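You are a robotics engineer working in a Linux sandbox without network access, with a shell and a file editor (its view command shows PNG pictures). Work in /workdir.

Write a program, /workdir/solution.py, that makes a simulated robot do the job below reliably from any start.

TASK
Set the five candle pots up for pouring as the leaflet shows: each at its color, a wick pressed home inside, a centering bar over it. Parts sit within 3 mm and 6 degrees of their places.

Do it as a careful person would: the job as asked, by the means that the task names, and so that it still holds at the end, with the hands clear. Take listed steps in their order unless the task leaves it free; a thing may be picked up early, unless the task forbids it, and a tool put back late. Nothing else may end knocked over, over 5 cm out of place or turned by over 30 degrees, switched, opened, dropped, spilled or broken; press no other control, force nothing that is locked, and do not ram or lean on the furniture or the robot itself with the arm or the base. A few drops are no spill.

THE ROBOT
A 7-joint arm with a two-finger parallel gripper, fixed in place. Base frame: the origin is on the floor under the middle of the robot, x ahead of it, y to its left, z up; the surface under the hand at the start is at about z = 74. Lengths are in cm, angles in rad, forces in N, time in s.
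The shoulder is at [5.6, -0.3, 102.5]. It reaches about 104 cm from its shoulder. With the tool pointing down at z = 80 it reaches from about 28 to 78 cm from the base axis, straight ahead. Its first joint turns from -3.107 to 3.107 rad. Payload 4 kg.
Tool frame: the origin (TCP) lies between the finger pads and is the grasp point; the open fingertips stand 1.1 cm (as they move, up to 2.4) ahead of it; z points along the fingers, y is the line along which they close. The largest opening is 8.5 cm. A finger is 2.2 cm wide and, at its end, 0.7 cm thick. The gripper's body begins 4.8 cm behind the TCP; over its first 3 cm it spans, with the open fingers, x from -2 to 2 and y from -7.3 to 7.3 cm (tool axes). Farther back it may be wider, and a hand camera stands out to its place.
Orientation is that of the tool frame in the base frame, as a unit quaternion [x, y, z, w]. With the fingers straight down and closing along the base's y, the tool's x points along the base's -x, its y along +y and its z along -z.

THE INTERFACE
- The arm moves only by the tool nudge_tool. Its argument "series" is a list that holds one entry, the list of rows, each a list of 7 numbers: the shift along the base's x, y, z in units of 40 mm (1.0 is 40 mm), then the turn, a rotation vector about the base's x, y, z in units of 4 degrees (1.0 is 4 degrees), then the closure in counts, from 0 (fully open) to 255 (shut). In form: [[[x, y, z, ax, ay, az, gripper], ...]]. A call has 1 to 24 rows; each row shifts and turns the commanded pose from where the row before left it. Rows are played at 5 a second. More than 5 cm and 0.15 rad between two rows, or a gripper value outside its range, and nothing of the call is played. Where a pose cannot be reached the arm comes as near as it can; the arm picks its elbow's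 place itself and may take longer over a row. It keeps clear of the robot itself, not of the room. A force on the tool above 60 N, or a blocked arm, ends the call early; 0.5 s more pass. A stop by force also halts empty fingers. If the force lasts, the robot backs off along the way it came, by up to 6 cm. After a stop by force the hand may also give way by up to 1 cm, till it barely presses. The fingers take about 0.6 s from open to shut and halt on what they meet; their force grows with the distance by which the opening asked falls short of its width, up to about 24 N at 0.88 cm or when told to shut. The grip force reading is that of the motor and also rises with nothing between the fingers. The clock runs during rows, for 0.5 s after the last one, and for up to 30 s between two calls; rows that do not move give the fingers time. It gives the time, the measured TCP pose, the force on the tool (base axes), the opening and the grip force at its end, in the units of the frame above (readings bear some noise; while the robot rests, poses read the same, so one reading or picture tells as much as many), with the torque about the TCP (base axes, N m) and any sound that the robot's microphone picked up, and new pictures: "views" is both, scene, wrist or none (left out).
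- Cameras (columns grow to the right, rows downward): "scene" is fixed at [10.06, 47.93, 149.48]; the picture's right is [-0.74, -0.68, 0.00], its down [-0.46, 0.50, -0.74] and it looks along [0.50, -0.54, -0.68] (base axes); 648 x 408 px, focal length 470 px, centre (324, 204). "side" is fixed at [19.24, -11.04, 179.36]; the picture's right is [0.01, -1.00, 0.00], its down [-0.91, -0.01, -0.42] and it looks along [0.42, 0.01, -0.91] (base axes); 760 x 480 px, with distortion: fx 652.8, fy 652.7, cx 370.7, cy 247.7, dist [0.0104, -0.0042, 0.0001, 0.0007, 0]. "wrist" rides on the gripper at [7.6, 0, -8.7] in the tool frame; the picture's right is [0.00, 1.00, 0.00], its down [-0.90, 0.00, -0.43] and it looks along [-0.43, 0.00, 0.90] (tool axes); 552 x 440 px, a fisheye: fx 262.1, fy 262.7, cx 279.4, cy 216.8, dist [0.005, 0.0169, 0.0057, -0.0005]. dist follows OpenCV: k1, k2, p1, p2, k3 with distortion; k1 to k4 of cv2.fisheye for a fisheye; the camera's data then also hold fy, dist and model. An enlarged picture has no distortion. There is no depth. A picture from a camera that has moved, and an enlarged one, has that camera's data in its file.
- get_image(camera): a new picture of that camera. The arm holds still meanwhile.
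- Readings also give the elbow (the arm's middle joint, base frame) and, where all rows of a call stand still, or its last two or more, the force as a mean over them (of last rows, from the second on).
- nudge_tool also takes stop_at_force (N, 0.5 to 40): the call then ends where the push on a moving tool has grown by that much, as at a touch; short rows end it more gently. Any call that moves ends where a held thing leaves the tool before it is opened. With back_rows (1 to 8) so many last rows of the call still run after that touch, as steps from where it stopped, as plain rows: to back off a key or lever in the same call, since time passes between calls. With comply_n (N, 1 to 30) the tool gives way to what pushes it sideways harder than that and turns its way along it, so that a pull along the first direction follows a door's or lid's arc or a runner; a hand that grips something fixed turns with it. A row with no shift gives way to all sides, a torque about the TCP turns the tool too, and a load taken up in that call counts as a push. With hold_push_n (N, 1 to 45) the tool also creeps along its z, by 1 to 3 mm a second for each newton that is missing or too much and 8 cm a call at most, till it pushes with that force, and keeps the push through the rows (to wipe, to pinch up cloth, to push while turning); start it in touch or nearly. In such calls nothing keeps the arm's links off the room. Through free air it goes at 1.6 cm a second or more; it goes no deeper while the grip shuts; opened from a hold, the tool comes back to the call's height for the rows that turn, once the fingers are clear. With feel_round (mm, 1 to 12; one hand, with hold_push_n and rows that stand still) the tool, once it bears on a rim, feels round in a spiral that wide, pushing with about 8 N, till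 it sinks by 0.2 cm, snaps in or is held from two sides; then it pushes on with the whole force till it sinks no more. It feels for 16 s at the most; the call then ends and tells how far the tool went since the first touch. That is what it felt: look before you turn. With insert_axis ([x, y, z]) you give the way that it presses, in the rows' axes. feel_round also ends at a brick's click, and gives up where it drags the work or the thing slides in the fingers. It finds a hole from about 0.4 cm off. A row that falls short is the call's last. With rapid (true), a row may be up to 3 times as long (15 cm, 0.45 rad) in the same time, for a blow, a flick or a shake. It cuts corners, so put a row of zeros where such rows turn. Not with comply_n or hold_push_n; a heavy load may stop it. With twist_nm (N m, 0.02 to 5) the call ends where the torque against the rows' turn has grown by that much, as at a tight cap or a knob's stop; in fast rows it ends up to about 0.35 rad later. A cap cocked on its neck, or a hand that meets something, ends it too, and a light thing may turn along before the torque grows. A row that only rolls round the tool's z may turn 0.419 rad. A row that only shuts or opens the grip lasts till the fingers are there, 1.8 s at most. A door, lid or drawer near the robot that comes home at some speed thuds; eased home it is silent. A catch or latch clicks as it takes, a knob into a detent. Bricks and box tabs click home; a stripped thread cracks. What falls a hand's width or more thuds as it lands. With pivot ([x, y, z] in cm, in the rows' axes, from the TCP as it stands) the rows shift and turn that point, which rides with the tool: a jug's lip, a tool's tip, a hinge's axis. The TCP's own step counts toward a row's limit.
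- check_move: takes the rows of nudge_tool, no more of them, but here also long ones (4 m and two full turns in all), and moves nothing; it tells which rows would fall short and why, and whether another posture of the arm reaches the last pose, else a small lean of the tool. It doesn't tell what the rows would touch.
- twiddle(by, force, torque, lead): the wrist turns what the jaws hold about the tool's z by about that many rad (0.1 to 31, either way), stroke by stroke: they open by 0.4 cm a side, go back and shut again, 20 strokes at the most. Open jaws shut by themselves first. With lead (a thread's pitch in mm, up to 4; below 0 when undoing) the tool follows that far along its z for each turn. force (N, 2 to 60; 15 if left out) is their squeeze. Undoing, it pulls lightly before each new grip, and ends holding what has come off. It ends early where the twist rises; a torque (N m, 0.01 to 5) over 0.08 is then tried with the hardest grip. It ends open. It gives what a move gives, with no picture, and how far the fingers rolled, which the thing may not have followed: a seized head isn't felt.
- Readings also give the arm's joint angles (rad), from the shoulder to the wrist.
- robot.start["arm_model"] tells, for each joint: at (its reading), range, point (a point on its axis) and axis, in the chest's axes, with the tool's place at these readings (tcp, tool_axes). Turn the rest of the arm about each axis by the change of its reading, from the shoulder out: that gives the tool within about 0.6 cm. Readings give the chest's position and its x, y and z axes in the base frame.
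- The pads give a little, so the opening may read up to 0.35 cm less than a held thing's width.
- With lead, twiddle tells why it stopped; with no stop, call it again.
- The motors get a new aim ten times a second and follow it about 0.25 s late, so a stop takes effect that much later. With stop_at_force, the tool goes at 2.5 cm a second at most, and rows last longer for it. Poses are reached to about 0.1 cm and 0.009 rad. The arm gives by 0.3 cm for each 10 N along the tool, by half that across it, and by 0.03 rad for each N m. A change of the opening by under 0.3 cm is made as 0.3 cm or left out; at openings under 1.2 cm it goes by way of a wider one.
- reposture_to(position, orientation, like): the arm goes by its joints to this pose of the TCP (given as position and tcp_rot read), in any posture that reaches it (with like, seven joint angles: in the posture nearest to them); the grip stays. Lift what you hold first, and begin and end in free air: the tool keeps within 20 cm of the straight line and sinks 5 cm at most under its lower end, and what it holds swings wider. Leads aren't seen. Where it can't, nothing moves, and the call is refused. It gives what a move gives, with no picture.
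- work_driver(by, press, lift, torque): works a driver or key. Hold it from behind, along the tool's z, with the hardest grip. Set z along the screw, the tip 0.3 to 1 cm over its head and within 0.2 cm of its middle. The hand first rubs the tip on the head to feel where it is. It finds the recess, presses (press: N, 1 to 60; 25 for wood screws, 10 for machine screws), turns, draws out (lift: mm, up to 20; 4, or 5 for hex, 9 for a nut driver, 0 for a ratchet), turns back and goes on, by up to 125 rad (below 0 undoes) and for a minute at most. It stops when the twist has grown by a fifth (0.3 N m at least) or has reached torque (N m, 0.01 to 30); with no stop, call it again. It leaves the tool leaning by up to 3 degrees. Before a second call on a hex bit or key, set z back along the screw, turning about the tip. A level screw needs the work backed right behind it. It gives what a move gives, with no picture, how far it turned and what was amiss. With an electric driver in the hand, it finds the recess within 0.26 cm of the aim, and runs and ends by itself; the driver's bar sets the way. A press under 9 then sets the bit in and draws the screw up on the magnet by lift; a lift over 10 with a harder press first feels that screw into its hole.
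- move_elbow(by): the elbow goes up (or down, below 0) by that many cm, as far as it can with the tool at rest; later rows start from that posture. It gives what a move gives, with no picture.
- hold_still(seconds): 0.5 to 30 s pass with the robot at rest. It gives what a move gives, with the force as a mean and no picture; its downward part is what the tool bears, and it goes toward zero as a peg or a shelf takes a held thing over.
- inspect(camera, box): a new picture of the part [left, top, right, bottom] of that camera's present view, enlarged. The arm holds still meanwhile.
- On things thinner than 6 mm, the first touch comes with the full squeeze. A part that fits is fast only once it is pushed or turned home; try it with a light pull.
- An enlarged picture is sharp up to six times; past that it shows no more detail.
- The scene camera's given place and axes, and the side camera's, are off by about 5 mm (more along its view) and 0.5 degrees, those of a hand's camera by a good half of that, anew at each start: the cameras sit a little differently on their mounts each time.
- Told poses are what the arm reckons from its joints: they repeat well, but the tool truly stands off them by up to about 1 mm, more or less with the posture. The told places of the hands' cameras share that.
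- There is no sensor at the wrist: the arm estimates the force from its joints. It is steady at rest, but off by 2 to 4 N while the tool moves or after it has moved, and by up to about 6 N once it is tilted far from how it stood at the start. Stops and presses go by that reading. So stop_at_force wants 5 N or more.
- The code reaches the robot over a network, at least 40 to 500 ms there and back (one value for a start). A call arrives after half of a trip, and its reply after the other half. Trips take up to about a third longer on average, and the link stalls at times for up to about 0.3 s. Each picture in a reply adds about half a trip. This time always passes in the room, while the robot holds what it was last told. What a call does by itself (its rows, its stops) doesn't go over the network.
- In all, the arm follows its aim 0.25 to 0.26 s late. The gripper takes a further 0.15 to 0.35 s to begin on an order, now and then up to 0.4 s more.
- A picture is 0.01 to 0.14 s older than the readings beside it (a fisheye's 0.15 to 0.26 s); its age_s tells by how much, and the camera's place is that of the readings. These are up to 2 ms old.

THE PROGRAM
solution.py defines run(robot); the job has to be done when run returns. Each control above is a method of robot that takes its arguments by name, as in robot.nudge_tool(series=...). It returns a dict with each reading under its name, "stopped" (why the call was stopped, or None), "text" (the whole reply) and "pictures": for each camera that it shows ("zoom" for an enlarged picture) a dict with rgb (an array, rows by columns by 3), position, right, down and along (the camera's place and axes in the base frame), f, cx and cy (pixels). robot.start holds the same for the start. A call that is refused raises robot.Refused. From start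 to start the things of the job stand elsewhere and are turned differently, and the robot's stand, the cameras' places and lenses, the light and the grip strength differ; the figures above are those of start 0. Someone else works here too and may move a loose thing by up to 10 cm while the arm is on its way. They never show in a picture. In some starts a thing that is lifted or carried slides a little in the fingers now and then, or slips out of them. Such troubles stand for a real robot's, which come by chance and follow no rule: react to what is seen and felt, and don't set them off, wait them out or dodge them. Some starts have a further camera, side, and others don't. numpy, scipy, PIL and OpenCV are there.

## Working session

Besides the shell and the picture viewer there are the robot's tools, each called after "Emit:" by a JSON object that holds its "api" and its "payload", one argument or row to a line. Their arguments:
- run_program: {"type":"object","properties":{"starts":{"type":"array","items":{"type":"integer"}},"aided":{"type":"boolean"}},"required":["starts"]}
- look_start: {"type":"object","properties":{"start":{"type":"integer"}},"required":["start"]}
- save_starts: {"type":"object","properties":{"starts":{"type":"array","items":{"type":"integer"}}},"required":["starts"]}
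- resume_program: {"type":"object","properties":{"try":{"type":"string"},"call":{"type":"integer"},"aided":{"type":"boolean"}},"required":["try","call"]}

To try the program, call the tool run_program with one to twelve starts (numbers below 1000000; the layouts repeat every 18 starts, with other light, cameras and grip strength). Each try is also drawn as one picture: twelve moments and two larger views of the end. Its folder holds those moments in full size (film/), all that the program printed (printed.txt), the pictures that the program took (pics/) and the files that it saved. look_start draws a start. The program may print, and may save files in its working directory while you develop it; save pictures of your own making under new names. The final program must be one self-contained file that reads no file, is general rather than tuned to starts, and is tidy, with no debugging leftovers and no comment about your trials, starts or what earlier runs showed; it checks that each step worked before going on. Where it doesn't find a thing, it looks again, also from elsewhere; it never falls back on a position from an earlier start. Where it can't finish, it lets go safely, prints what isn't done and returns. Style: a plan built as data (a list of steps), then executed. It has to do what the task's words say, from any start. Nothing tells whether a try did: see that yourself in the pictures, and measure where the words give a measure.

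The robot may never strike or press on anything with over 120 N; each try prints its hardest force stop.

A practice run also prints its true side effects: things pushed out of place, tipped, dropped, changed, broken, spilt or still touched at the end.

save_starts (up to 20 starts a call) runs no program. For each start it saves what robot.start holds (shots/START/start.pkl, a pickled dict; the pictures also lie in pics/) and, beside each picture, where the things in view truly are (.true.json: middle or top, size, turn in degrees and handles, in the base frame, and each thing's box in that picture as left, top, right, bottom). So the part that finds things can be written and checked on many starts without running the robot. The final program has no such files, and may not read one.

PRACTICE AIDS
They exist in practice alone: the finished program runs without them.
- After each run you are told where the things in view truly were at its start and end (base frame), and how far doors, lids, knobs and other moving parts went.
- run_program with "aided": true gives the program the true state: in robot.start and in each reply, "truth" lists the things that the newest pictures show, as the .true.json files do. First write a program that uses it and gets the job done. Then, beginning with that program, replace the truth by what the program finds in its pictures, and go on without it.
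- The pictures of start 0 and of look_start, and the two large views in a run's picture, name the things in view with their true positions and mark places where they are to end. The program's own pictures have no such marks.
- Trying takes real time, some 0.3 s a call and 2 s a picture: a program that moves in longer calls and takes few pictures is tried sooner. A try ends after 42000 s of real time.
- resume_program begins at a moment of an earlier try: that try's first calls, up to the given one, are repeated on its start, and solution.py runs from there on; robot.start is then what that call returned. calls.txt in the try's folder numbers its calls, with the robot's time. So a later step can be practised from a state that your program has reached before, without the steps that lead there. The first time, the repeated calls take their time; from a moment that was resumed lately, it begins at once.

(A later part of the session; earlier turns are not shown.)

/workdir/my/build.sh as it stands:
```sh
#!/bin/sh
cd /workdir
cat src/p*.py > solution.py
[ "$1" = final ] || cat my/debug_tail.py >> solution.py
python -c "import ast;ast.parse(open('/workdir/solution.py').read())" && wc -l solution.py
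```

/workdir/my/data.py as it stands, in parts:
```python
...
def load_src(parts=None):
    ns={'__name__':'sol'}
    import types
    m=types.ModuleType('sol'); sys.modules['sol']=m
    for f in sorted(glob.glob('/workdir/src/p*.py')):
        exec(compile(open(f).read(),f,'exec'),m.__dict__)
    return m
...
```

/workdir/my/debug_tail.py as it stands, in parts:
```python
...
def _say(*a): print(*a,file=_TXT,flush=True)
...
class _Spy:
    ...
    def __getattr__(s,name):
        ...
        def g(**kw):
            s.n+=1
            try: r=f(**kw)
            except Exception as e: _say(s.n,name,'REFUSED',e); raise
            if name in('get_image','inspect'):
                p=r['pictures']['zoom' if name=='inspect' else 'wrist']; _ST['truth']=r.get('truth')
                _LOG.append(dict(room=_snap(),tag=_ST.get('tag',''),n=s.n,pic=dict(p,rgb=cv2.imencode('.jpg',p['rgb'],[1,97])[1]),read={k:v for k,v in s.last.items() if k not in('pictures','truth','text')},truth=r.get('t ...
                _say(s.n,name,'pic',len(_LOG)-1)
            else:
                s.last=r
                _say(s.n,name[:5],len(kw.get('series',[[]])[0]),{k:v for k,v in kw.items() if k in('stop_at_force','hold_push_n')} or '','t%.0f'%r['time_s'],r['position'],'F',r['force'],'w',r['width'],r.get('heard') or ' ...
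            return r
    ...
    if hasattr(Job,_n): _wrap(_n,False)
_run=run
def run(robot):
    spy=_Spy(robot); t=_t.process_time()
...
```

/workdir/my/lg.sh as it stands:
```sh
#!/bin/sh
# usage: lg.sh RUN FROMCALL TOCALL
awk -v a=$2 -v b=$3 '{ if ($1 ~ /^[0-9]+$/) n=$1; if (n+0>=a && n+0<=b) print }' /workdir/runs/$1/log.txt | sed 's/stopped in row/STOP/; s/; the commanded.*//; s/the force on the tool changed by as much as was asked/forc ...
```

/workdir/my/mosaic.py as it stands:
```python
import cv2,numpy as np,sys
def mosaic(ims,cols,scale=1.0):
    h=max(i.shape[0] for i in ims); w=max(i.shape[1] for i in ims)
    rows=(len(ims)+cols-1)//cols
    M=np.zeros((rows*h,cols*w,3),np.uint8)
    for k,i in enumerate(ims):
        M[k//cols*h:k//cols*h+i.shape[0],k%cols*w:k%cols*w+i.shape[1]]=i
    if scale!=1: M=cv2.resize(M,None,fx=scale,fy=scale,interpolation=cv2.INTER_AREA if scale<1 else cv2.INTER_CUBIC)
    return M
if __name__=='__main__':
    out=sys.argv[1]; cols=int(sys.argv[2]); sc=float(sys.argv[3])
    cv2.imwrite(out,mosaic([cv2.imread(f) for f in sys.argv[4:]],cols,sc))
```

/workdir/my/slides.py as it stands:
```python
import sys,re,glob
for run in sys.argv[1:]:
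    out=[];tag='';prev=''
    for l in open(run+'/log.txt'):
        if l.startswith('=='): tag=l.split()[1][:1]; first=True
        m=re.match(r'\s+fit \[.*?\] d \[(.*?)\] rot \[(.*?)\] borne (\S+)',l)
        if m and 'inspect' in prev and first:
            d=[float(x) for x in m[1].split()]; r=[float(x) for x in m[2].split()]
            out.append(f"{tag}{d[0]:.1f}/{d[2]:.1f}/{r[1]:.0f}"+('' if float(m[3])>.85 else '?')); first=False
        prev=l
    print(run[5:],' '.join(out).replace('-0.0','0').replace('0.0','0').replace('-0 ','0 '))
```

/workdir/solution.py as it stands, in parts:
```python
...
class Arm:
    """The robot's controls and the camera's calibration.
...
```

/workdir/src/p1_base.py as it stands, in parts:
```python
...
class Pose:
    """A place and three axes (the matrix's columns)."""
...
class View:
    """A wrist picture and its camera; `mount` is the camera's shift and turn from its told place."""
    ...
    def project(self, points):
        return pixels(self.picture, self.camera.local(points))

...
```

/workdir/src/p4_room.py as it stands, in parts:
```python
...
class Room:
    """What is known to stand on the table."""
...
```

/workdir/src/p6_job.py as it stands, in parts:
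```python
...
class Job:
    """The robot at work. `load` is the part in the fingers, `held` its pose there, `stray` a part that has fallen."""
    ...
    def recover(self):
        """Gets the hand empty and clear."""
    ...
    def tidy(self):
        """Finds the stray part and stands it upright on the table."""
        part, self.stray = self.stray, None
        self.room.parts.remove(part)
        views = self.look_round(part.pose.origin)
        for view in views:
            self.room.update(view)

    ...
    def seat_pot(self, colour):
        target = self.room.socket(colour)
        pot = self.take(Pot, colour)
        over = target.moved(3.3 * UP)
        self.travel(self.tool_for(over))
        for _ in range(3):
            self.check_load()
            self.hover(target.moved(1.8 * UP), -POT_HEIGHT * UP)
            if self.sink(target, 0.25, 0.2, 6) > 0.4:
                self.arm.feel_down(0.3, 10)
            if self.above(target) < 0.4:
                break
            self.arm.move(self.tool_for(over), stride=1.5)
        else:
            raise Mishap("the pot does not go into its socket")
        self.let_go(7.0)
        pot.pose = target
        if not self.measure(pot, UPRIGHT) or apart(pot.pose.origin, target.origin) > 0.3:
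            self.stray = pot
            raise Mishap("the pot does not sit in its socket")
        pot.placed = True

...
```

Emit:
{"api": "run_program", "payload": {
  "starts": [8,13,14,15,16,17],
  "aided": true
}}

```text
start 8: the program ran to its end; ended at 598 s after 250 calls; force stops 0; side effects: none; picture: runs/015_start8/film.png
truly, at the start (base frame, cm): red candle pot middle [79.5, 38.0, 77.1], turned -45.0 degrees; centering bar middle [47.0, -29.6, 74.7], turned -87.0 degrees; cream candle pot middle [74.7, 21.9, 77.1], turned -142.0 degrees; centering bar middle [73.5, -21.9, 74.7], turned 3.0 degrees; teal candle pot middle [50.8, 25.1, 77.1], turned 99.0 degrees; centering bar middle [72.3, -39.5, 74.7], turned 122.0 degrees; yellow candle pot middle [76.7, 10.1, 77.1], turned -179.0 degrees; centering bar middle [54.4, -40.5, 74.7], turned 161.0 degrees; blue candle pot middle [42.4, 35.0, 77.1], turned 161.0 degrees; centering bar middle [60.3, -52.9, 74.7], turned 43.0 degrees; tabbed wick middle [68.9, 4.6, 79.5], turned -89.0 degrees; tabbed wick middle [69.0, -0.6, 79.5], turned -89.0 degrees; tabbed wick middle [69.1, -5.8, 79.5], turned -89.0 degrees; tabbed wick middle [69.2, -11.0, 79.5], turned -89.0 degrees; tabbed wick middle [69.4, -16.2, 79.5], turned -89.0 degrees
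truly, at the end (base frame, cm): red candle pot middle [59.6, 13.8, 77.9], turned -72.0 degrees; centering bar middle [59.6, 5.5, 81.4], turned 0.0 degrees; cream candle pot middle [59.6, 5.5, 77.9], turned -165.0 degrees; centering bar middle [59.8, -11.5, 81.4], turned 0.0 degrees; teal candle pot middle [59.7, -3.0, 77.9], turned 69.0 degrees; centering bar middle [59.7, -3.0, 81.4], turned 180.0 degrees; yellow candle pot middle [59.7, -11.4, 77.9], turned 172.0 degrees; centering bar middle [59.7, 13.9, 81.4], turned 180.0 degrees; blue candle pot middle [59.6, -19.8, 77.9], turned 117.0 degrees; centering bar middle [59.7, -19.9, 81.4], turned -180.0 degrees; tabbed wick middle [59.6, 13.8, 80.1], turned -115.0 degrees; tabbed wick middle [59.6, 5.5, 80.1], turned -88.0 degrees; tabbed wick middle [59.7, -3.0, 80.1], turned -68.0 degrees; tabbed wick middle [59.7, -11.4, 80.1], turned -72.0 degrees; tabbed wick middle [59.6, -19.8, 80.1], turned -67.0 degrees; wick stand middle [69.1, -5.8, 74.8], turned -89.0 degrees

start 13: the program ran to its end; ended at 517 s after 234 calls; force stops 0; side effects: none; picture: runs/015_start13/film.png
truly, at the start (base frame, cm): red candle pot middle [73.7, 37.9, 77.1], turned 20.0 degrees; centering bar middle [47.9, -29.7, 74.7], turned -12.0 degrees; cream candle pot middle [70.4, 28.6, 77.1], turned -93.0 degrees; centering bar middle [70.1, -29.2, 74.7], turned 20.0 degrees; teal candle pot middle [61.0, 34.7, 77.1], turned -113.0 degrees; centering bar middle [79.0, -19.7, 74.7], turned 133.0 degrees; yellow candle pot middle [72.0, 21.0, 77.1], turned -90.0 degrees; centering bar middle [57.1, -30.4, 74.7], turned 107.0 degrees; blue candle pot middle [52.0, 30.6, 77.1], turned -156.0 degrees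; centering bar middle [65.4, -46.3, 74.7], turned 33.0 degrees; tabbed wick middle [73.7, 13.8, 79.5], turned -83.0 degrees; tabbed wick middle [74.3, 8.6, 79.5], turned -83.0 degrees; tabbed wick middle [74.9, 3.5, 79.5], turned -83.0 degrees; tabbed wick middle [75.6, -1.7, 79.5], turned -83.0 degrees; tabbed wick middle [76.2, -6.8, 79.5], turned -83.0 degrees; wick stand middle [74.9, 3.5, 74.8], turned -83.0 degrees
truly, at the end (base frame, cm): red candle pot middle [59.7, 18.8, 77.9], turned -10.0 degrees; centering bar middle [59.7, 18.7, 81.4], turned 0.0 degrees; cream candle pot middle [59.7, 10.4, 77.9], turned -117.0 degrees; centering bar middle [59.7, 1.9, 81.4], turned 0.0 degrees; teal candle pot middle [59.6, 1.9, 77.9], turned -145.0 degrees; centering bar middle [59.7, -6.3, 81.4], turned 180.0 degrees; yellow candle pot middle [59.6, -6.4, 77.9], turned -136.0 degrees; centering bar middle [59.8, 10.4, 81.4], turned 180.0 degrees; blue candle pot middle [59.6, -14.8, 77.9], turned 170.0 degrees; centering bar middle [59.7, -14.8, 81.4], turned 0.0 degrees; tabbed wick middle [59.7, 18.8, 80.1], turned -95.0 degrees; tabbed wick middle [59.7, 10.4, 80.1], turned -90.0 degrees; tabbed wick middle [59.6, 1.9, 80.1], turned -85.0 degrees; tabbed wick middle [59.6, -6.4, 80.1], turned -78.0 degrees; tabbed wick middle [59.6, -14.8, 80.1], turned -63.0 degrees; wick stand middle [74.9, 3.5, 74.8], turned -83.0 degrees

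start 14: the program ran to its end; ended at 605 s after 264 calls; force stops 0; side effects: none; picture: runs/015_start14/film.png
truly, at the start (base frame, cm): red candle pot middle [64.0, 37.2, 77.1], turned -173.0 degrees; centering bar middle [47.4, -9.8, 74.7], turned -31.0 degrees; cream candle pot middle [73.1, 35.4, 77.1], turned 116.0 degrees; centering bar middle [62.7, -27.3, 74.7], turned -81.0 degrees; teal candle pot middle [49.4, 39.9, 77.1], turned -171.0 degrees; centering bar middle [78.3, -13.0, 74.7], turned 118.0 degrees; yellow candle pot middle [71.0, 25.8, 77.1], turned -102.0 degrees; centering bar middle [50.8, -25.6, 74.7], turned -159.0 degrees; blue candle pot middle [57.1, 50.8, 77.1], turned 38.0 degrees; centering bar middle [74.2, -29.3, 74.7], turned 65.0 degrees; tabbed wick middle [71.3, 16.3, 79.5], turned -85.0 degrees; tabbed wick middle [71.8, 11.1, 79.5], turned -85.0 degrees; tabbed wick middle [72.2, 5.9, 79.5], turned -85.0 degrees; tabbed wick middle [72.7, 0.7, 79.5], turned -85.0 degrees; tabbed wick middle [73.1, -4.4, 79.5], turned -85.0 degrees; wick stand middle [72.2, 5.9, 74.8], turned -85.0 degrees
truly, at the end (base frame, cm): red candle pot middle [59.6, 23.7, 77.9], turned 157.0 degrees; centering bar middle [59.7, 23.7, 81.4], turned 0.0 degrees; cream candle pot middle [59.6, 15.4, 77.9], turned 88.0 degrees; centering bar middle [59.8, 7.0, 81.4], turned 0.0 degrees; teal candle pot middle [59.7, 6.9, 77.9], turned 152.0 degrees; centering bar middle [59.8, -1.5, 81.4], turned -180.0 degrees; yellow candle pot middle [59.7, -1.5, 77.9], turned -123.0 degrees; centering bar middle [59.7, 15.4, 81.4], turned 180.0 degrees; blue candle pot middle [59.7, -9.8, 77.9], turned -8.0 degrees; centering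 bar middle [59.8, -9.8, 81.4], turned 0.0 degrees; tabbed wick middle [59.6, 23.7, 80.1], turned -108.0 degrees; tabbed wick middle [59.6, 15.4, 80.1], turned -96.0 degrees; tabbed wick middle [59.7, 6.9, 80.1], turned -90.0 degrees; tabbed wick middle [59.7, -1.5, 80.1], turned -84.0 degrees; tabbed wick middle [59.7, -9.8, 80.1], turned -80.0 degrees; wick stand middle [72.2, 5.9, 74.8], turned -85.0 degrees
MISHAP seat_pot teal call 30 the fingers met something above the pot

start 15: the program ran to its end; ended at 572 s after 241 calls; force stops 0; side effects: none; picture: runs/015_start15/film.png
truly, at the start (base frame, cm): red candle pot middle [86.4, 33.3, 77.1], turned -63.0 degrees; centering bar middle [45.4, -21.7, 74.7], turned 174.0 degrees; cream candle pot middle [66.4, 20.0, 77.1], turned -157.0 degrees; centering bar middle [65.2, -36.5, 74.7], turned 6.0 degrees; teal candle pot middle [56.7, 20.0, 77.1], turned -112.0 degrees; centering bar middle [80.6, -34.8, 74.7], turned 138.0 degrees; yellow candle pot middle [71.2, 6.3, 77.1], turned -85.0 degrees; centering bar middle [43.2, -37.2, 74.7], turned 172.0 degrees; blue candle pot middle [46.6, 37.2, 77.1], turned 108.0 degrees; centering bar middle [70.8, -51.6, 74.7], turned -37.0 degrees; tabbed wick middle [71.9, -1.8, 79.5], turned -87.0 degrees; tabbed wick middle [72.2, -7.0, 79.5], turned -87.0 degrees; tabbed wick middle [72.5, -12.2, 79.5], turned -87.0 degrees; tabbed wick middle [72.8, -17.4, 79.5], turned -87.0 degrees; tabbed wick middle [73.1, -22.5, 79.5], turned -87.0 degrees; wick stand middle [72.5, -12.2, 74.8], turned -87.0 degrees
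truly, at the end (base frame, cm): red candle pot middle [59.5, 8.8, 77.9], turned -82.0 degrees; centering bar middle [59.6, 8.8, 81.4], turned 180.0 degrees; cream candle pot middle [59.7, 0.4, 77.9], turned -173.0 degrees; centering bar middle [59.7, -8.0, 81.4], turned 0.0 degrees; teal candle pot middle [59.6, -8.0, 77.9], turned -134.0 degrees; centering bar middle [59.7, -24.8, 81.4], turned 180.0 degrees; yellow candle pot middle [59.5, -16.4, 77.9], turned -55.0 degrees; centering bar middle [59.8, 0.4, 81.4], turned 180.0 degrees; blue candle pot middle [59.5, -24.8, 77.9], turned 65.0 degrees; centering bar middle [59.6, -16.4, 81.4], turned 0.0 degrees; tabbed wick middle [59.5, 8.8, 80.1], turned -85.0 degrees; tabbed wick middle [59.7, 0.4, 80.1], turned -72.0 degrees; tabbed wick middle [59.6, -8.0, 80.1], turned -67.0 degrees; tabbed wick middle [59.5, -16.4, 80.1], turned -66.0 degrees; tabbed wick middle [59.5, -24.8, 80.1], turned -69.0 degrees; wick stand middle [72.5, -11.8, 74.8], turned -87.0 degrees

start 16: the program ran to its end; ended at 590 s after 251 calls; force stops 0; side effects: none; picture: runs/015_start16/film.png
truly, at the start (base frame, cm): red candle pot middle [81.0, 27.2, 77.1], turned 153.0 degrees; centering bar middle [57.4, -38.7, 74.7], turned 80.0 degrees; cream candle pot middle [67.2, 23.5, 77.1], turned 159.0 degrees; centering bar middle [66.1, -33.0, 74.7], turned -93.0 degrees; teal candle pot middle [47.4, 17.3, 77.1], turned 39.0 degrees; centering bar middle [72.4, -39.0, 74.7], turned 68.0 degrees; yellow candle pot middle [73.5, 7.1, 77.1], turned 112.0 degrees; centering bar middle [43.5, -47.4, 74.7], turned -103.0 degrees; blue candle pot middle [53.4, 34.5, 77.1], turned -47.0 degrees; centering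 bar middle [69.1, -55.6, 74.7], turned 5.0 degrees; tabbed wick middle [71.5, -0.8, 79.5], turned -88.0 degrees; tabbed wick middle [71.6, -6.0, 79.5], turned -88.0 degrees; tabbed wick middle [71.8, -11.2, 79.5], turned -88.0 degrees; tabbed wick middle [72.0, -16.4, 79.5], turned -88.0 degrees; tabbed wick middle [72.1, -21.6, 79.5], turned -88.0 degrees; wick stand middle [71.8, -11.2, 74.8], turned -88.0 degrees
truly, at the end (base frame, cm): red candle pot middle [59.5, 8.8, 77.9], turned 133.0 degrees; centering bar middle [59.6, -8.0, 81.4], turned -180.0 degrees; cream candle pot middle [59.7, 0.4, 77.9], turned 143.0 degrees; centering bar middle [59.8, 0.4, 81.4], turned 0.0 degrees; teal candle pot middle [59.5, -8.0, 77.9], turned 17.0 degrees; centering bar middle [59.8, -24.8, 81.4], turned -180.0 degrees; yellow candle pot middle [59.6, -16.4, 77.9], turned 92.0 degrees; centering bar middle [59.6, 8.8, 81.4], turned 0.0 degrees; blue candle pot middle [59.7, -24.8, 77.9], turned -82.0 degrees; centering bar middle [59.6, -16.3, 81.4], turned 0.0 degrees; tabbed wick middle [59.5, 8.8, 80.1], turned -87.0 degrees; tabbed wick middle [59.7, 0.4, 80.1], turned -66.0 degrees; tabbed wick middle [59.5, -8.0, 80.1], turned -70.0 degrees; tabbed wick middle [59.6, -16.4, 80.1], turned -64.0 degrees; tabbed wick middle [59.7, -24.8, 80.1], turned -70.0 degrees; wick stand middle [71.8, -11.1, 74.8], turned -88.0 degrees

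start 17: the program ran to its end; ended at 511 s after 232 calls; force stops 0; side effects: none; picture: runs/015_start17/film.png
truly, at the start (base frame, cm): red candle pot middle [82.6, 43.6, 77.1], turned 84.0 degrees; centering bar middle [52.4, -33.3, 74.7], turned -159.0 degrees; cream candle pot middle [71.6, 26.3, 77.1], turned 46.0 degrees; centering bar middle [44.9, -27.9, 74.7], turned 5.0 degrees; teal candle pot middle [48.3, 26.5, 77.1], turned -67.0 degrees; centering bar middle [69.8, -31.4, 74.7], turned 55.0 degrees; yellow candle pot middle [71.1, 15.9, 77.1], turned 140.0 degrees; centering bar middle [50.5, -45.0, 74.7], turned -64.0 degrees; blue candle pot middle [50.5, 41.6, 77.1], turned -41.0 degrees; centering bar middle [74.5, -49.1, 74.7], turned 172.0 degrees; tabbed wick middle [70.1, 6.8, 79.5], turned -74.0 degrees; tabbed wick middle [71.5, 1.8, 79.5], turned -74.0 degrees; tabbed wick middle [72.9, -3.2, 79.5], turned -74.0 degrees; tabbed wick middle [74.4, -8.2, 79.5], turned -74.0 degrees; tabbed wick middle [75.8, -13.2, 79.5], turned -74.0 degrees; wick stand middle [72.9, -3.2, 74.8], turned -74.0 degrees
truly, at the end (base frame, cm): red candle pot middle [59.7, 13.8, 77.9], turned 56.0 degrees; centering bar middle [59.7, -3.0, 81.4], turned -180.0 degrees; cream candle pot middle [59.6, 5.4, 77.9], turned 25.0 degrees; centering bar middle [59.7, 5.4, 81.4], turned 0.0 degrees; teal candle pot middle [59.6, -3.0, 77.9], turned -99.0 degrees; centering bar middle [59.7, -11.4, 81.4], turned 0.0 degrees; yellow candle pot middle [59.7, -11.4, 77.9], turned 125.0 degrees; centering bar middle [59.7, 13.8, 81.4], turned 0.0 degrees; blue candle pot middle [59.6, -19.9, 77.9], turned -83.0 degrees; centering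 bar middle [59.8, -19.9, 81.4], turned 180.0 degrees; tabbed wick middle [59.7, 13.8, 80.1], turned -75.0 degrees; tabbed wick middle [59.6, 5.4, 80.1], turned -68.0 degrees; tabbed wick middle [59.6, -3.0, 80.1], turned -71.0 degrees; tabbed wick middle [59.7, -11.4, 80.1], turned -67.0 degrees; tabbed wick middle [59.6, -19.9, 80.1], turned -64.0 degrees; wick stand middle [72.9, -3.0, 74.8], turned -74.0 degrees
```

```bash
cd /workdir; python my/slides.py runs/015_* 2>&1 | tail; for r in runs/015_*; do echo $r; grep -n -E "MISHAP|refit|cpu|REFUSED|hold_push|set_aside|search" $r/log.txt | cut -c1-150 | head -12; done; sh my/lg.sh 015_start14 26 50
```

```text
015_start13 s0/0.1/0 s0/0.1/0 s0/0.1/0 s0/0.1/0 s0/0.1/0 p0.1/-0.1/0 p0.1/-0.1/0 p0.1/-0.1/-1 p0.1/0/0 p0.1/-0.1/0 l-0.1/0.1/0 l0/0.1/0 l0/0/0 l-0.1/0/1 l0/0.1/1
015_start14 s-0.1/0/0 s-0.1/0/0 s-0.1/0/0 s0/0.1/0 s0/0/0 p0.1/-0.1/0 p0.1/-0.1/0 p0.1/-0.1/0 p0.1/-0.1/0 p0.1/-0.1/0 l-0.1/0.1/0 l0/0/1 l0/0.3/0 l0/0/1 l-0.1/0.1/0
015_start15 s-0.1/0/0 s-0.1/0/0 s-0.1/0/0 s0/0/0 s-0.2/-0.1/3 p0.1/-0.1/0 p0.1/-0.2/0 p0.1/-0.2/0 p0/-0.1/0 p0.1/-0.2/0 l-0.1/0/1 l-0.2/0/1 l-0.1/-0.1/1 l-0.1/0.1/-2 l0/0.1/0
015_start16 s-0.1/0.1/0 s-0.1/0/0 s-0.1/0/0 s-0.1/0.1/0 s0/0.1/0 p0.1/-0.2/0 p0.1/-0.1/0 p0.1/-0.2/0 p0/-0.1/0 p0.1/-0.2/0 l-0.1/0/0 l-0.2/0.1/0 l-0.1/0/1 l0/0/0 l-0.2/0/1
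015_start17 s0/0.1/0 s-0.1/0.1/0 s0/0.1/0 s0/0/0 s-0.1/0.1/-1 p0/0/-1 p0.1/0/0 p0.1/0/-1 p0/0/0 p0/-0.1/0 l-0.1/0.1/0 l-0.1/0.1/0 l-0.1/0.1/0 l-0.1/0.1/0 l0/0.1/-0
015_start8 s0/0.1/0 s-0.1/0/0 s-0.1/0/0 s-0.1/0.1/0 s0/0.1/1 p0.1/-0.1/0 p0/-0.1/0 p0.1/-0.1/0 p0.1/0/0 p0.1/-0.1/0 l-0.1/0/1 l0/0.2/0 l0.1/-0.1/1 l-0.1/0.1/1 l0/0/1
runs/015_start13
345:cpu 29
runs/015_start14
37:!! MISHAP in seat_pot the fingers met something above the pot
46:  - search teal
76:60 nudge 3 {'hold_push_n': 10} t146 [59.82, 6.98, 79.7] F [-1.4, -1.2, 2.1] w 5.55  stopped in row 3: it sank and bears again, or is held from two 
96:73 nudge 3 {'hold_push_n': 10} t188 [59.73, 23.71, 79.75] F [-0.6, 1.5, 9.8] w 5.59  
358:  - set_aside
385:cpu 42
runs/015_start15
47:39 nudge 3 {'hold_push_n': 10} t98 [59.72, -7.95, 79.8] F [-0.4, -0.5, 0.6] w 5.6  stopped in row 3: it sank and bears again, or is held from two s
68:53 nudge 3 {'hold_push_n': 10} t136 [59.73, -24.76, 79.84] F [-0.6, -0.9, 0.5] w 5.6  stopped in row 3: it sank and bears again, or is held from tw
108:79 nudge 3 {'hold_push_n': 10} t210 [59.6, -16.42, 79.78] F [-1.3, 1.2, 9.8] w 5.52  
349:cpu 29
runs/015_start16
45:37 nudge 3 {'hold_push_n': 10} t94 [59.42, -8.1, 79.85] F [-2.3, 0.8, 1.3] w 5.57  stopped in row 3: it sank and bears again, or is held from two s
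87:65 nudge 3 {'hold_push_n': 10} t172 [59.57, 0.43, 79.85] F [-3.2, -0.2, 9.3] w 5.57  
108:79 nudge 3 {'hold_push_n': 10} t203 [59.53, -16.37, 79.79] F [-1.7, -1.0, 1.3] w 5.59  stopped in row 3: it sank and bears again, or is held from 
317:      refit 42 best 0.86 [-0.33 -0.04  1.8 ] err [-0.13 -0.   -0.06] 0 0.0
336:  - set_aside
365:cpu 31
runs/015_start17
340:cpu 29
runs/015_start8
66:51 nudge 3 {'hold_push_n': 10} t132 [59.67, -3.07, 79.89] F [-1.3, -0.6, 0.7] w 5.6  stopped in row 3: it sank and bears again, or is held from two
295:      refit 7 best 0.94 [-0.1   0.01  1.73] err [ 0.06  0.03 -0.09] 1 -180.0
333:  - set_aside
367:cpu 33
26 inspect pic 11
   calib [59.74  7.02 76.05] -0.0005 [ 0.11 -0.08 -0.1 ] [ 0.27 -0.34 -0.42] 0.013
== seat_pot teal
      pot [49.34 40.06 80.2 ] cost 0.00 twist 0.00 lean 0.00 open 7.2
27 nudge 18  t70 [49.36, 40.14, 86.99] F [1.1, -0.2, 1.6] w 8.51  
28 get_image pic 12
   fit [49.53 39.94 80.2 ] d [0.17 0.23 0.  ] rot [0. 0. 0.] borne 0.81 err [0.13 0.04 0.  ] 0 -171.0
      pot [49.53 39.94 80.2 ] cost 0.00 twist 0.00 lean 0.00 open 7.2
29 nudge 2  t73 [49.52, 40.02, 86.95] F [0.3, -1.9, 1.3] w 7.18  
30 nudge 17 saf8 t76 [49.53, 40.16, 81.73] F [-0.3, 0.3, 2.7] w 7.26  STOP 14: force
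!! MISHAP in seat_pot the fingers met something above the pot
  - recover
31 nudge 3  t78 [49.51, 40.01, 81.69] F [0.2, 0.5, 2.9] w 7.26  
32 nudge 2  t79 [49.54, 40.01, 81.58] F [0.1, -0.1, 1.3] w 8.09  
33 nudge 6  t81 [49.56, 39.98, 87.96] F [0.0, -1.3, 0.7] w 8.09  
== seat_pot teal
      pot [49.53 39.94 80.2 ] cost 0.00 twist 0.00 lean 0.00 open 7.2
34 nudge 4  t83 [49.51, 40.02, 86.85] F [0.2, -2.2, 2.8] w 8.51  
35 get_image pic 13
  - search teal
36 nudge 19  t89 [54.04, 0.07, 104.86] F [-1.4, -1.4, 1.6] w 8.51  
37 nudge 2  t90 [54.03, 0.08, 104.85] F [-1.4, -1.5, 1.5] w 8.51  
38 get_image pic 14
39 nudge 12  t93 [45.59, 27.2, 104.91] F [-0.3, -0.8, 0.7] w 8.51  
40 get_image pic 15
41 nudge 8  t96 [60.43, 37.36, 104.85] F [-0.6, -2.3, 0.4] w 8.51  
42 get_image pic 16
43 nudge 16  t100 [71.98, 0.06, 104.94] F [-0.6, -1.0, -0.7] w 8.51  
44 get_image pic 17
45 nudge 16  t104 [60.45, -37.13, 104.84] F [-2.3, -0.5, 1.6] w 8.51  
46 get_image pic 18
47 nudge 8  t107 [45.58, -26.92, 104.88] F [1.5, -2.4, 1.7] w 8.51  
48 get_image pic 19
      pot [50.32 34.66 80.2 ] cost 0.00 twist 0.00 lean 0.00 open 7.2
49 nudge 24  t123 [50.32, 34.49, 88.48] F [1.1, -0.9, 1.3] w 8.51  
50 nudge 3  t124 [50.31, 34.78, 86.89] F [-0.2, -1.1, 0.0] w 8.51  
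```

```bash
cd /workdir && grep -h -i -E "left the|leaves|slip|thud" runs/*/log.txt | cut -c1-220 | head; python - <<'E'
import pickle
L=pickle.load(open('/workdir/runs/012_start8/log2.pkl','rb'))
e=L[-1]
for t in e['truth']:
    if 'wick' in t['name']: print(t)
L=pickle.load(open('/workdir/runs/012_start3/log2.pkl','rb'))
for e in L[-12:]:
  for t in e['truth']:
    if 'yellow' in t['name']: print(t); break
E
```

```text
32 nudge 5  t75 [46.16, 19.91, 82.58] F [-1.4, 0.1, 2.6] w 2.93  stopped in row 5: the held thing left the tool; the commanded pose is now the measured one
!! MISHAP in seat_pot stopped in row 5: the held thing left the tool; the commanded pose is now the measured one
88 nudge 17  t193 [69.86, 20.99, 82.4] F [1.1, -1.1, 0.1] w 0.0  stopped in row 8: the held thing left the tool; the commanded pose is now the measured one
!! MISHAP in seat_pot stopped in row 8: the held thing left the tool; the commanded pose is now the measured one
90 nudge 24  t178 [76.27, 4.89, 88.71] F [-0.7, 1.0, 0.4] w 0.0  stopped in row 5: the held thing left the tool; the commanded pose is now the measured one
!! MISHAP in seat_pot stopped in row 5: the held thing left the tool; the commanded pose is now the measured one
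117 nudge 13  t273 [70.75, -16.01, 86.97] F [1.7, -1.8, 0.6] w 0.0  stopped in row 5: the held thing left the tool; the commanded pose is now the measured one
!! MISHAP in press_wick stopped in row 5: the held thing left the tool; the commanded pose is now the measured one
{'name': 'tabbed wick', 'centre': [47.6, 14.9, 74.6], 'size': [2.0, 2.0, 9.5], 'yaw': -94.0, 'tilt': 95, 'foot_top_z': [72.9, 76.2]}
{'name': 'tabbed wick', 'centre': [59.6, 5.4, 80.1], 'size': [2.0, 2.0, 9.5], 'yaw': -88.0, 'tilt': 0, 'foot_top_z': [75.3, 84.8]}
{'name': 'tabbed wick', 'centre': [59.6, -3.0, 80.1], 'size': [2.0, 2.0, 9.5], 'yaw': -82.0, 'tilt': 0, 'foot_top_z': [75.3, 84.8]}
{'name': 'tabbed wick', 'centre': [59.6, -11.4, 80.1], 'size': [2.0, 2.0, 9.5], 'yaw': -64.0, 'tilt': 0, 'foot_top_z': [75.3, 84.8]}
{'name': 'tabbed wick', 'centre': [59.6, -19.8, 80.1], 'size': [2.0, 2.0, 9.5], 'yaw': -69.0, 'tilt': 0, 'foot_top_z': [75.3, 84.8]}
{'name': 'wick stand', 'centre': [69.1, -5.6, 74.8], 'size': [26.0, 4.4, 1.6], 'yaw': -89.0, 'tilt': 0, 'foot_top_z': [74.0, 75.6]}
{'name': 'yellow candle pot', 'centre': [76.0, 0.9, 77.8], 'size': [5.6, 5.6, 6.2], 'yaw': -51.0, 'tilt': 65, 'foot_top_z': [73.1, 82.4]}
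{'name': 'yellow candle pot', 'centre': [76.0, 0.9, 77.8], 'size': [5.6, 5.6, 6.2], 'yaw': -51.0, 'tilt': 65, 'foot_top_z': [73.1, 82.4]}
{'name': 'yellow candle pot', 'centre': [76.0, 0.9, 77.8], 'size': [5.6, 5.6, 6.2], 'yaw': -51.0, 'tilt': 65, 'foot_top_z': [73.1, 82.4]}
{'name': 'yellow candle pot', 'centre': [76.0, 0.9, 77.8], 'size': [5.6, 5.6, 6.2], 'yaw': -51.0, 'tilt': 65, 'foot_top_z': [73.1, 82.4]}
{'name': 'yellow candle pot', 'centre': [76.0, 0.9, 77.8], 'size': [5.6, 5.6, 6.2], 'yaw': -51.0, 'tilt': 65, 'foot_top_z': [73.1, 82.4]}
{'name': 'yellow candle pot', 'centre': [76.0, 0.9, 77.8], 'size': [5.6, 5.6, 6.2], 'yaw': -51.0, 'tilt': 65, 'foot_top_z': [73.1, 82.4]}
{'name': 'yellow candle pot', 'centre': [76.0, 0.9, 77.8], 'size': [5.6, 5.6, 6.2], 'yaw': -51.0, 'tilt': 65, 'foot_top_z': [73.1, 82.4]}
{'name': 'yellow candle pot', 'centre': [76.0, 0.9, 77.8], 'size': [5.6, 5.6, 6.2], 'yaw': -51.0, 'tilt': 65, 'foot_top_z': [73.1, 82.4]}
{'name': 'yellow candle pot', 'centre': [76.0, 0.9, 77.8], 'size': [5.6, 5.6, 6.2], 'yaw': -51.0, 'tilt': 65, 'foot_top_z': [73.1, 82.4]}
{'name': 'yellow candle pot', 'centre': [76.0, 0.9, 77.8], 'size': [5.6, 5.6, 6.2], 'yaw': -51.0, 'tilt': 65, 'foot_top_z': [73.1, 82.4]}
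{'name': 'yellow candle pot', 'centre': [76.0, 0.9, 77.8], 'size': [5.6, 5.6, 6.2], 'yaw': -51.0, 'tilt': 65, 'foot_top_z': [73.1, 82.4]}
{'name': 'yellow candle pot', 'centre': [76.0, 0.9, 77.8], 'size': [5.6, 5.6, 6.2], 'yaw': -51.0, 'tilt': 65, 'foot_top_z': [73.1, 82.4]}
```

```bash
cd /workdir && python - <<'E'
s=open('my/debug_tail.py').read()
s=s.replace('''            s.n+=1
            try: r=f(**kw)
''','''            s.n+=1; drop=False
            if name=='nudge_tool' and _ST.get('drop_row') is not None:
                rows=kw['series'][0]; k=_ST['drop_row']
                if k<len(rows):
                    c=max(255*(1-(s.last['width']+1.0)/8.53),0); drop=True; _ST['drop_row']=None
                    kw=dict(series=[(rows[:k]+[r[:6]+[c] for r in rows[k:k+3]])[:24]]); _say('   DEBUG DROP')
                else: _ST['drop_row']-=len(rows)
            try:
                r=f(**kw)
                if drop: r=dict(f(series=[[[0]*6+[255]]*3]),stopped='debug drop: the held thing left the tool')
''')
s=s.replace('''_run=run
''','''_DROP=dict(pot=0.0,wick=0.0,bar=0.0); _RNG=[]
exec(_CONF)
_travel=Job.travel; _play=Arm.play
def _dtravel(self,goal):
    if not _RNG: _RNG.append(np.random.default_rng(int(self.arm.robot.start['pictures']['wrist']['rgb'].sum())+_SEED))
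    if self.load and _ST['tag'] not in _ST.setdefault('once',set()):
        _ST['once'].add(_ST['tag'])
        if _RNG[0].random()<_DROP[self.load.name]: _ST['drop']=_RNG[0].uniform(*_SPAN)
    return _travel(self,goal)
def _dplay(self,poses,**o):
    if _ST.get('drop') is not None: _ST['drop_row']=int(_ST.pop('drop')*(len(poses)-3))
    return _play(self,poses,**o)
Job.travel=_dtravel; Arm.play=_dplay
_run=run
''')
open('my/debug_tail.py','w').write(s)
open('my/build.sh','w').write('''#!/bin/sh
# build.sh final | build.sh "python config statements"
cd /workdir
cat src/p*.py > solution.py
[ "$1" = final ] || { printf '\\n_SEED=0; _SPAN=(0.1,1.0); _CONF="""%s"""\\n' "$1"; cat my/debug_tail.py; } >> solution.py
python -c "import ast;ast.parse(open('/workdir/solution.py').read())" && wc -l solution.py
''')
E
python - <<'E'
s=open('/workdir/src/p6_job.py').read()
s=s.replace('''        for _ in range(3):
            try:
                if job.stray:
                    job.tidy()
                step.action(job, step.colour)
                break
            except Mishap:
                job.recover()
''','''        for _ in range(1):
            try:
                step.action(job, step.colour)
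                break
            except Mishap:
                job.recover()
                if job.stray:
                    job.tidy()
''')
open('/workdir/src/p6_job.py','w').write(s)
E
sh my/build.sh '_DROP.update(pot=0.3,wick=0.45,bar=1.0)'
```

```text
1454 solution.py
```

Emit:
{"api": "run_program", "payload": {
  "starts": [1,2,5],
  "aided": true
}}

```text
start 1: the program ran to its end; ended at 446 s after 216 calls; force stops 0; side effects: none; picture: runs/016_start1/film.png
truly, at the start (base frame, cm): red candle pot middle [74.6, 43.2, 77.1], turned -84.0 degrees; centering bar middle [40.4, -7.0, 74.7], turned 78.0 degrees; cream candle pot middle [73.3, 34.2, 77.1], turned -55.0 degrees; centering bar middle [63.8, -20.6, 74.7], turned -115.0 degrees; teal candle pot middle [47.6, 32.2, 77.1], turned -46.0 degrees; centering bar middle [73.1, -25.6, 74.7], turned -137.0 degrees; yellow candle pot middle [71.0, 22.8, 77.1], turned -79.0 degrees; centering bar middle [45.9, -25.9, 74.7], turned -97.0 degrees; blue candle pot middle [63.8, 42.0, 77.1], turned 116.0 degrees; centering bar middle [61.9, -30.3, 74.7], turned 19.0 degrees; tabbed wick middle [74.3, 11.1, 79.5], turned -94.0 degrees; tabbed wick middle [73.9, 5.9, 79.5], turned -94.0 degrees; tabbed wick middle [73.5, 0.8, 79.5], turned -94.0 degrees; tabbed wick middle [73.2, -4.4, 79.5], turned -94.0 degrees; tabbed wick middle [72.8, -9.6, 79.5], turned -94.0 degrees
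truly, at the end (base frame, cm): red candle pot middle [59.6, 23.8, 77.9], turned -117.0 degrees; centering bar middle [40.4, -7.0, 74.7], turned 78.0 degrees; cream candle pot middle [59.6, 15.4, 77.9], turned -83.0 degrees; centering bar middle [66.9, 7.5, 74.7], turned -126.0 degrees; teal candle pot middle [59.5, 6.9, 77.9], turned -79.0 degrees; centering bar middle [73.1, -25.6, 74.7], turned -137.0 degrees; yellow candle pot middle [59.7, -1.4, 77.9], turned -98.0 degrees; centering bar middle [66.8, 13.2, 74.9], turned -139.0 degrees; blue candle pot middle [46.2, 4.0, 77.1], turned 85.0 degrees; centering bar middle [66.5, -29.3, 74.9], turned 76.0 degrees; tabbed wick middle [74.3, 11.1, 79.5], turned -94.0 degrees; tabbed wick middle [59.6, 23.8, 80.1], turned -106.0 degrees; tabbed wick middle [59.6, 15.4, 80.1], turned -95.0 degrees; tabbed wick middle [59.5, 6.9, 80.1], turned -90.0 degrees; tabbed wick middle [77.5, -10.1, 75.2], turned -99.0 degrees; wick stand middle [73.5, 0.7, 74.8], turned -94.0 degrees
MISHAP seat_pot blue call 60 debug drop: the held thing left the tool
Not done: blue pot
MISHAP press_wick yellow call 104 debug drop: the held thing left the tool
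Not done: yellow wick
MISHAP lay_bar red call 161 debug drop: the held thing left the tool
Not done: red bar
MISHAP lay_bar cream call 180 debug drop: the held thing left the tool
Not done: cream bar
MISHAP lay_bar teal call 201 debug drop: the held thing left the tool
Not done: teal bar

start 2: the program ran to its end; ended at 375 s after 171 calls; force stops 0; side effects: none; picture: runs/016_start2/film.png
truly, at the start (base frame, cm): red candle pot middle [82.4, 33.2, 77.1], turned 41.0 degrees; centering bar middle [48.8, -13.0, 74.7], turned -105.0 degrees; cream candle pot middle [72.6, 26.8, 77.1], turned -80.0 degrees; centering bar middle [64.9, -30.4, 74.7], turned 70.0 degrees; teal candle pot middle [60.4, 21.6, 77.1], turned 91.0 degrees; centering bar middle [76.8, -33.2, 74.7], turned -37.0 degrees; yellow candle pot middle [72.2, 15.4, 77.1], turned -60.0 degrees; centering bar middle [42.5, -38.7, 74.7], turned -23.0 degrees; blue candle pot middle [46.0, 25.3, 77.1], turned -17.0 degrees; centering bar middle [56.6, -38.1, 74.7], turned 86.0 degrees; tabbed wick middle [73.5, 2.6, 79.5], turned -105.0 degrees; tabbed wick middle [72.2, -2.4, 79.5], turned -105.0 degrees; tabbed wick middle [70.8, -7.4, 79.5], turned -105.0 degrees; tabbed wick middle [69.5, -12.4, 79.5], turned -105.0 degrees; tabbed wick middle [68.1, -17.4, 79.5], turned -105.0 degrees; wick stand middle [70.8, -7.4, 74.8], turned -105.0 degrees
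truly, at the end (base frame, cm): 
MISHAP seat_pot yellow call 62 debug drop: the held thing left the tool
Not done: yellow pot
MISHAP seat_pot red call 91 debug drop: the held thing left the tool
Not done: red pot
MISHAP press_wick blue call 108 debug drop: the held thing left the tool
Not done: blue wick
MISHAP press_wick teal call 125 debug drop: the held thing left the tool
Not done: teal wick
MISHAP lay_bar cream call 156 debug drop: the held thing left the tool
Not done: cream bar

start 5: the program ran to its end; ended at 516 s after 225 calls; force stops 0; side effects: none; picture: runs/016_start5/film.png
truly, at the start (base frame, cm): red candle pot middle [81.1, 30.3, 77.1], turned -88.0 degrees; centering bar middle [52.3, -33.3, 74.7], turned 12.0 degrees; cream candle pot middle [70.1, 28.7, 77.1], turned -88.0 degrees; centering bar middle [73.2, -22.8, 74.7], turned -65.0 degrees; teal candle pot middle [38.0, 21.5, 77.1], turned 126.0 degrees; centering bar middle [69.5, -35.2, 74.7], turned 6.0 degrees; yellow candle pot middle [68.4, 14.9, 77.1], turned 153.0 degrees; centering bar middle [48.7, -52.4, 74.7], turned -129.0 degrees; blue candle pot middle [66.5, 37.3, 77.1], turned -49.0 degrees; centering bar middle [66.9, -49.3, 74.7], turned -46.0 degrees; tabbed wick middle [69.3, 6.8, 79.5], turned -92.0 degrees; tabbed wick middle [69.1, 1.6, 79.5], turned -92.0 degrees; tabbed wick middle [68.9, -3.6, 79.5], turned -92.0 degrees; tabbed wick middle [68.7, -8.8, 79.5], turned -92.0 degrees; tabbed wick middle [68.5, -14.0, 79.5], turned -92.0 degrees
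truly, at the end (base frame, cm): red candle pot middle [59.6, 13.8, 77.9], turned -96.0 degrees; centering bar middle [50.2, -9.0, 75.0], turned 17.0 degrees; cream candle pot middle [59.6, 5.5, 77.9], turned -112.0 degrees; centering bar middle [73.7, -22.8, 74.7], turned -68.0 degrees; teal candle pot middle [59.6, -3.0, 77.9], turned 93.0 degrees; centering bar middle [69.5, -35.2, 74.7], turned 6.0 degrees; yellow candle pot middle [59.6, -11.4, 77.9], turned 110.0 degrees; centering bar middle [51.1, -25.9, 74.7], turned -91.0 degrees; blue candle pot middle [59.7, -19.8, 77.9], turned -81.0 degrees; centering bar middle [66.9, -49.3, 74.7], turned -46.0 degrees; tabbed wick middle [62.9, 11.7, 80.7], turned -103.0 degrees; tabbed wick middle [59.6, 5.5, 80.1], turned -94.0 degrees; tabbed wick middle [59.6, -3.0, 80.1], turned -89.0 degrees; tabbed wick middle [59.6, -11.4, 80.1], turned -82.0 degrees; tabbed wick middle [73.4, -12.7, 75.5], turned -70.0 degrees; wick stand middle [68.9, -3.6, 74.8], turned -92.0 degrees
MISHAP press_wick blue call 101 debug drop: the held thing left the tool
Not done: blue wick
MISHAP press_wick red call 161 debug drop: the held thing left the tool
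Not done: red wick
MISHAP lay_bar cream call 177 debug drop: the held thing left the tool
Not done: cream bar
MISHAP lay_bar teal call 192 debug drop: the held thing left the tool
Not done: teal bar
MISHAP lay_bar yellow call 210 debug drop: the held thing left the tool
Not done: yellow bar
```

```bash
cd /workdir/my && cat > falls.py <<'E'
# collects fallen-part cases (look_round views after a mishap) from aided runs
from data import *
import re
def cases(run):
    L=pickle.load(open(f'/workdir/runs/{run}/log2.pkl','rb')); out=[]; cur=None; tag=''
    for l in open(f'/workdir/runs/{run}/log.txt'):
        if l.startswith('=='): cur=None; tag=l.split()[1:]
        elif l.startswith('  - tidy'): cur=dict(run=run,tag=tag,entries=[]); out.append(cur)
        elif l.startswith('  -') and 'locate' not in l: cur=None
        elif cur is not None and (k:=re.match(r'\d+ get_image pic (\d+)',l)): cur['entries'].append(L[int(k[1])])
    for c in out:
        c['kind']={'seat_pot':'pot','press_wick':'wick','lay_bar':'bar'}[c['tag'][0]]; c['colour']=c['tag'][1]
        e=c['entries'][0]; key={'pot':c['colour']+' candle','wick':'tabbed','bar':'bar'}[c['kind']]
        T={tuple(t['centre']):t for e_ in c['entries'] for t in e_['truth'] or [] if key in t['name']}
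        mid={'pot':-3.1,'wick':4.6,'bar':-0.7}
        known=[o+ax[:,2]*mid[n] for n,(o,ax),_,_ in e['room']['parts'] if n==c['kind']]
        c['truth']=max(T.values(),key=lambda t:min([np.linalg.norm(k-t['centre']) for k in known]+[99])) if T else None
    return [c for c in out if c['truth']]
def view(e,m):
    return m.View(dict(e['pic'],rgb=cv2.imdecode(e['pic']['rgb'],1)),e['mount'])
def room(e,m):
    r=e['room']; P=lambda t:t and m.Pose(*t); R=m.Room(P(r['board']),r['colours']); R.stand=P(r['stand']); R.leaflet=P(r['leaflet'])
    R.parts=[{'pot':m.Pot,'wick':m.Wick,'bar':m.Bar}[n](P(p),c,pl) for n,p,c,pl in r['parts']]; return R
if __name__=='__main__':
    m=load_src(); ims=[]
    for run in sys.argv[1:]:
        for c in cases(run):
            t=c['truth']; print(run,c['tag'],t['centre'],t['yaw'],t['tilt'],len(c['entries']))
            for e in c['entries'][:4]:
                v=view(e,m); u,w=v.project(np.array(t['centre'])).astype(int); p=cv2.copyMakeBorder(v.rgb[...,::-1].astype(np.uint8),300,300,300,300,0)
                u,w=np.clip(u,-200,700),np.clip(w,-200,600)
                ims.append(cv2.resize(p[w+240:w+360,u+240:u+360],None,fx=1.6,fy=1.6,interpolation=cv2.INTER_CUBIC))
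            ims+=[np.zeros_like(ims[-1])]*(-len(ims)%4)
    cv2.imwrite('a.png',mosaic(ims,8))
E
python falls.py 016_start1 016_start2 016_start5
```

```text
016_start1 ['seat_pot', 'blue'] [46.2, 4.0, 77.1] 85.0 0 3
016_start1 ['press_wick', 'yellow'] [77.5, -10.1, 75.2] -99.0 103 4
016_start1 ['lay_bar', 'red'] [66.5, -29.3, 74.9] 76.0 90 4
016_start1 ['lay_bar', 'cream'] [66.8, 13.2, 74.9] -139.0 90 3
016_start1 ['lay_bar', 'teal'] [66.5, -29.3, 74.9] 76.0 90 3
016_start2 ['seat_pot', 'yellow'] [67.4, -1.0, 77.1] -85.0 0 4
016_start2 ['seat_pot', 'red'] [77.2, 25.1, 77.1] 35.0 0 4
016_start2 ['press_wick', 'blue'] [69.1, -27.4, 74.6] -175.0 95 4
016_start2 ['press_wick', 'teal'] [69.1, -27.4, 74.6] -175.0 95 3
016_start5 ['press_wick', 'blue'] [73.4, -12.7, 75.5] -70.0 96 4
016_start5 ['press_wick', 'red'] [73.4, -12.7, 75.5] -70.0 96 3
016_start5 ['lay_bar', 'cream'] [50.2, -9.0, 75.0] 17.0 56 3
016_start5 ['lay_bar', 'teal'] [73.7, -22.8, 74.7] -68.0 0 4
016_start5 ['lay_bar', 'yellow'] [51.1, -25.9, 74.7] -91.0 0 3
```

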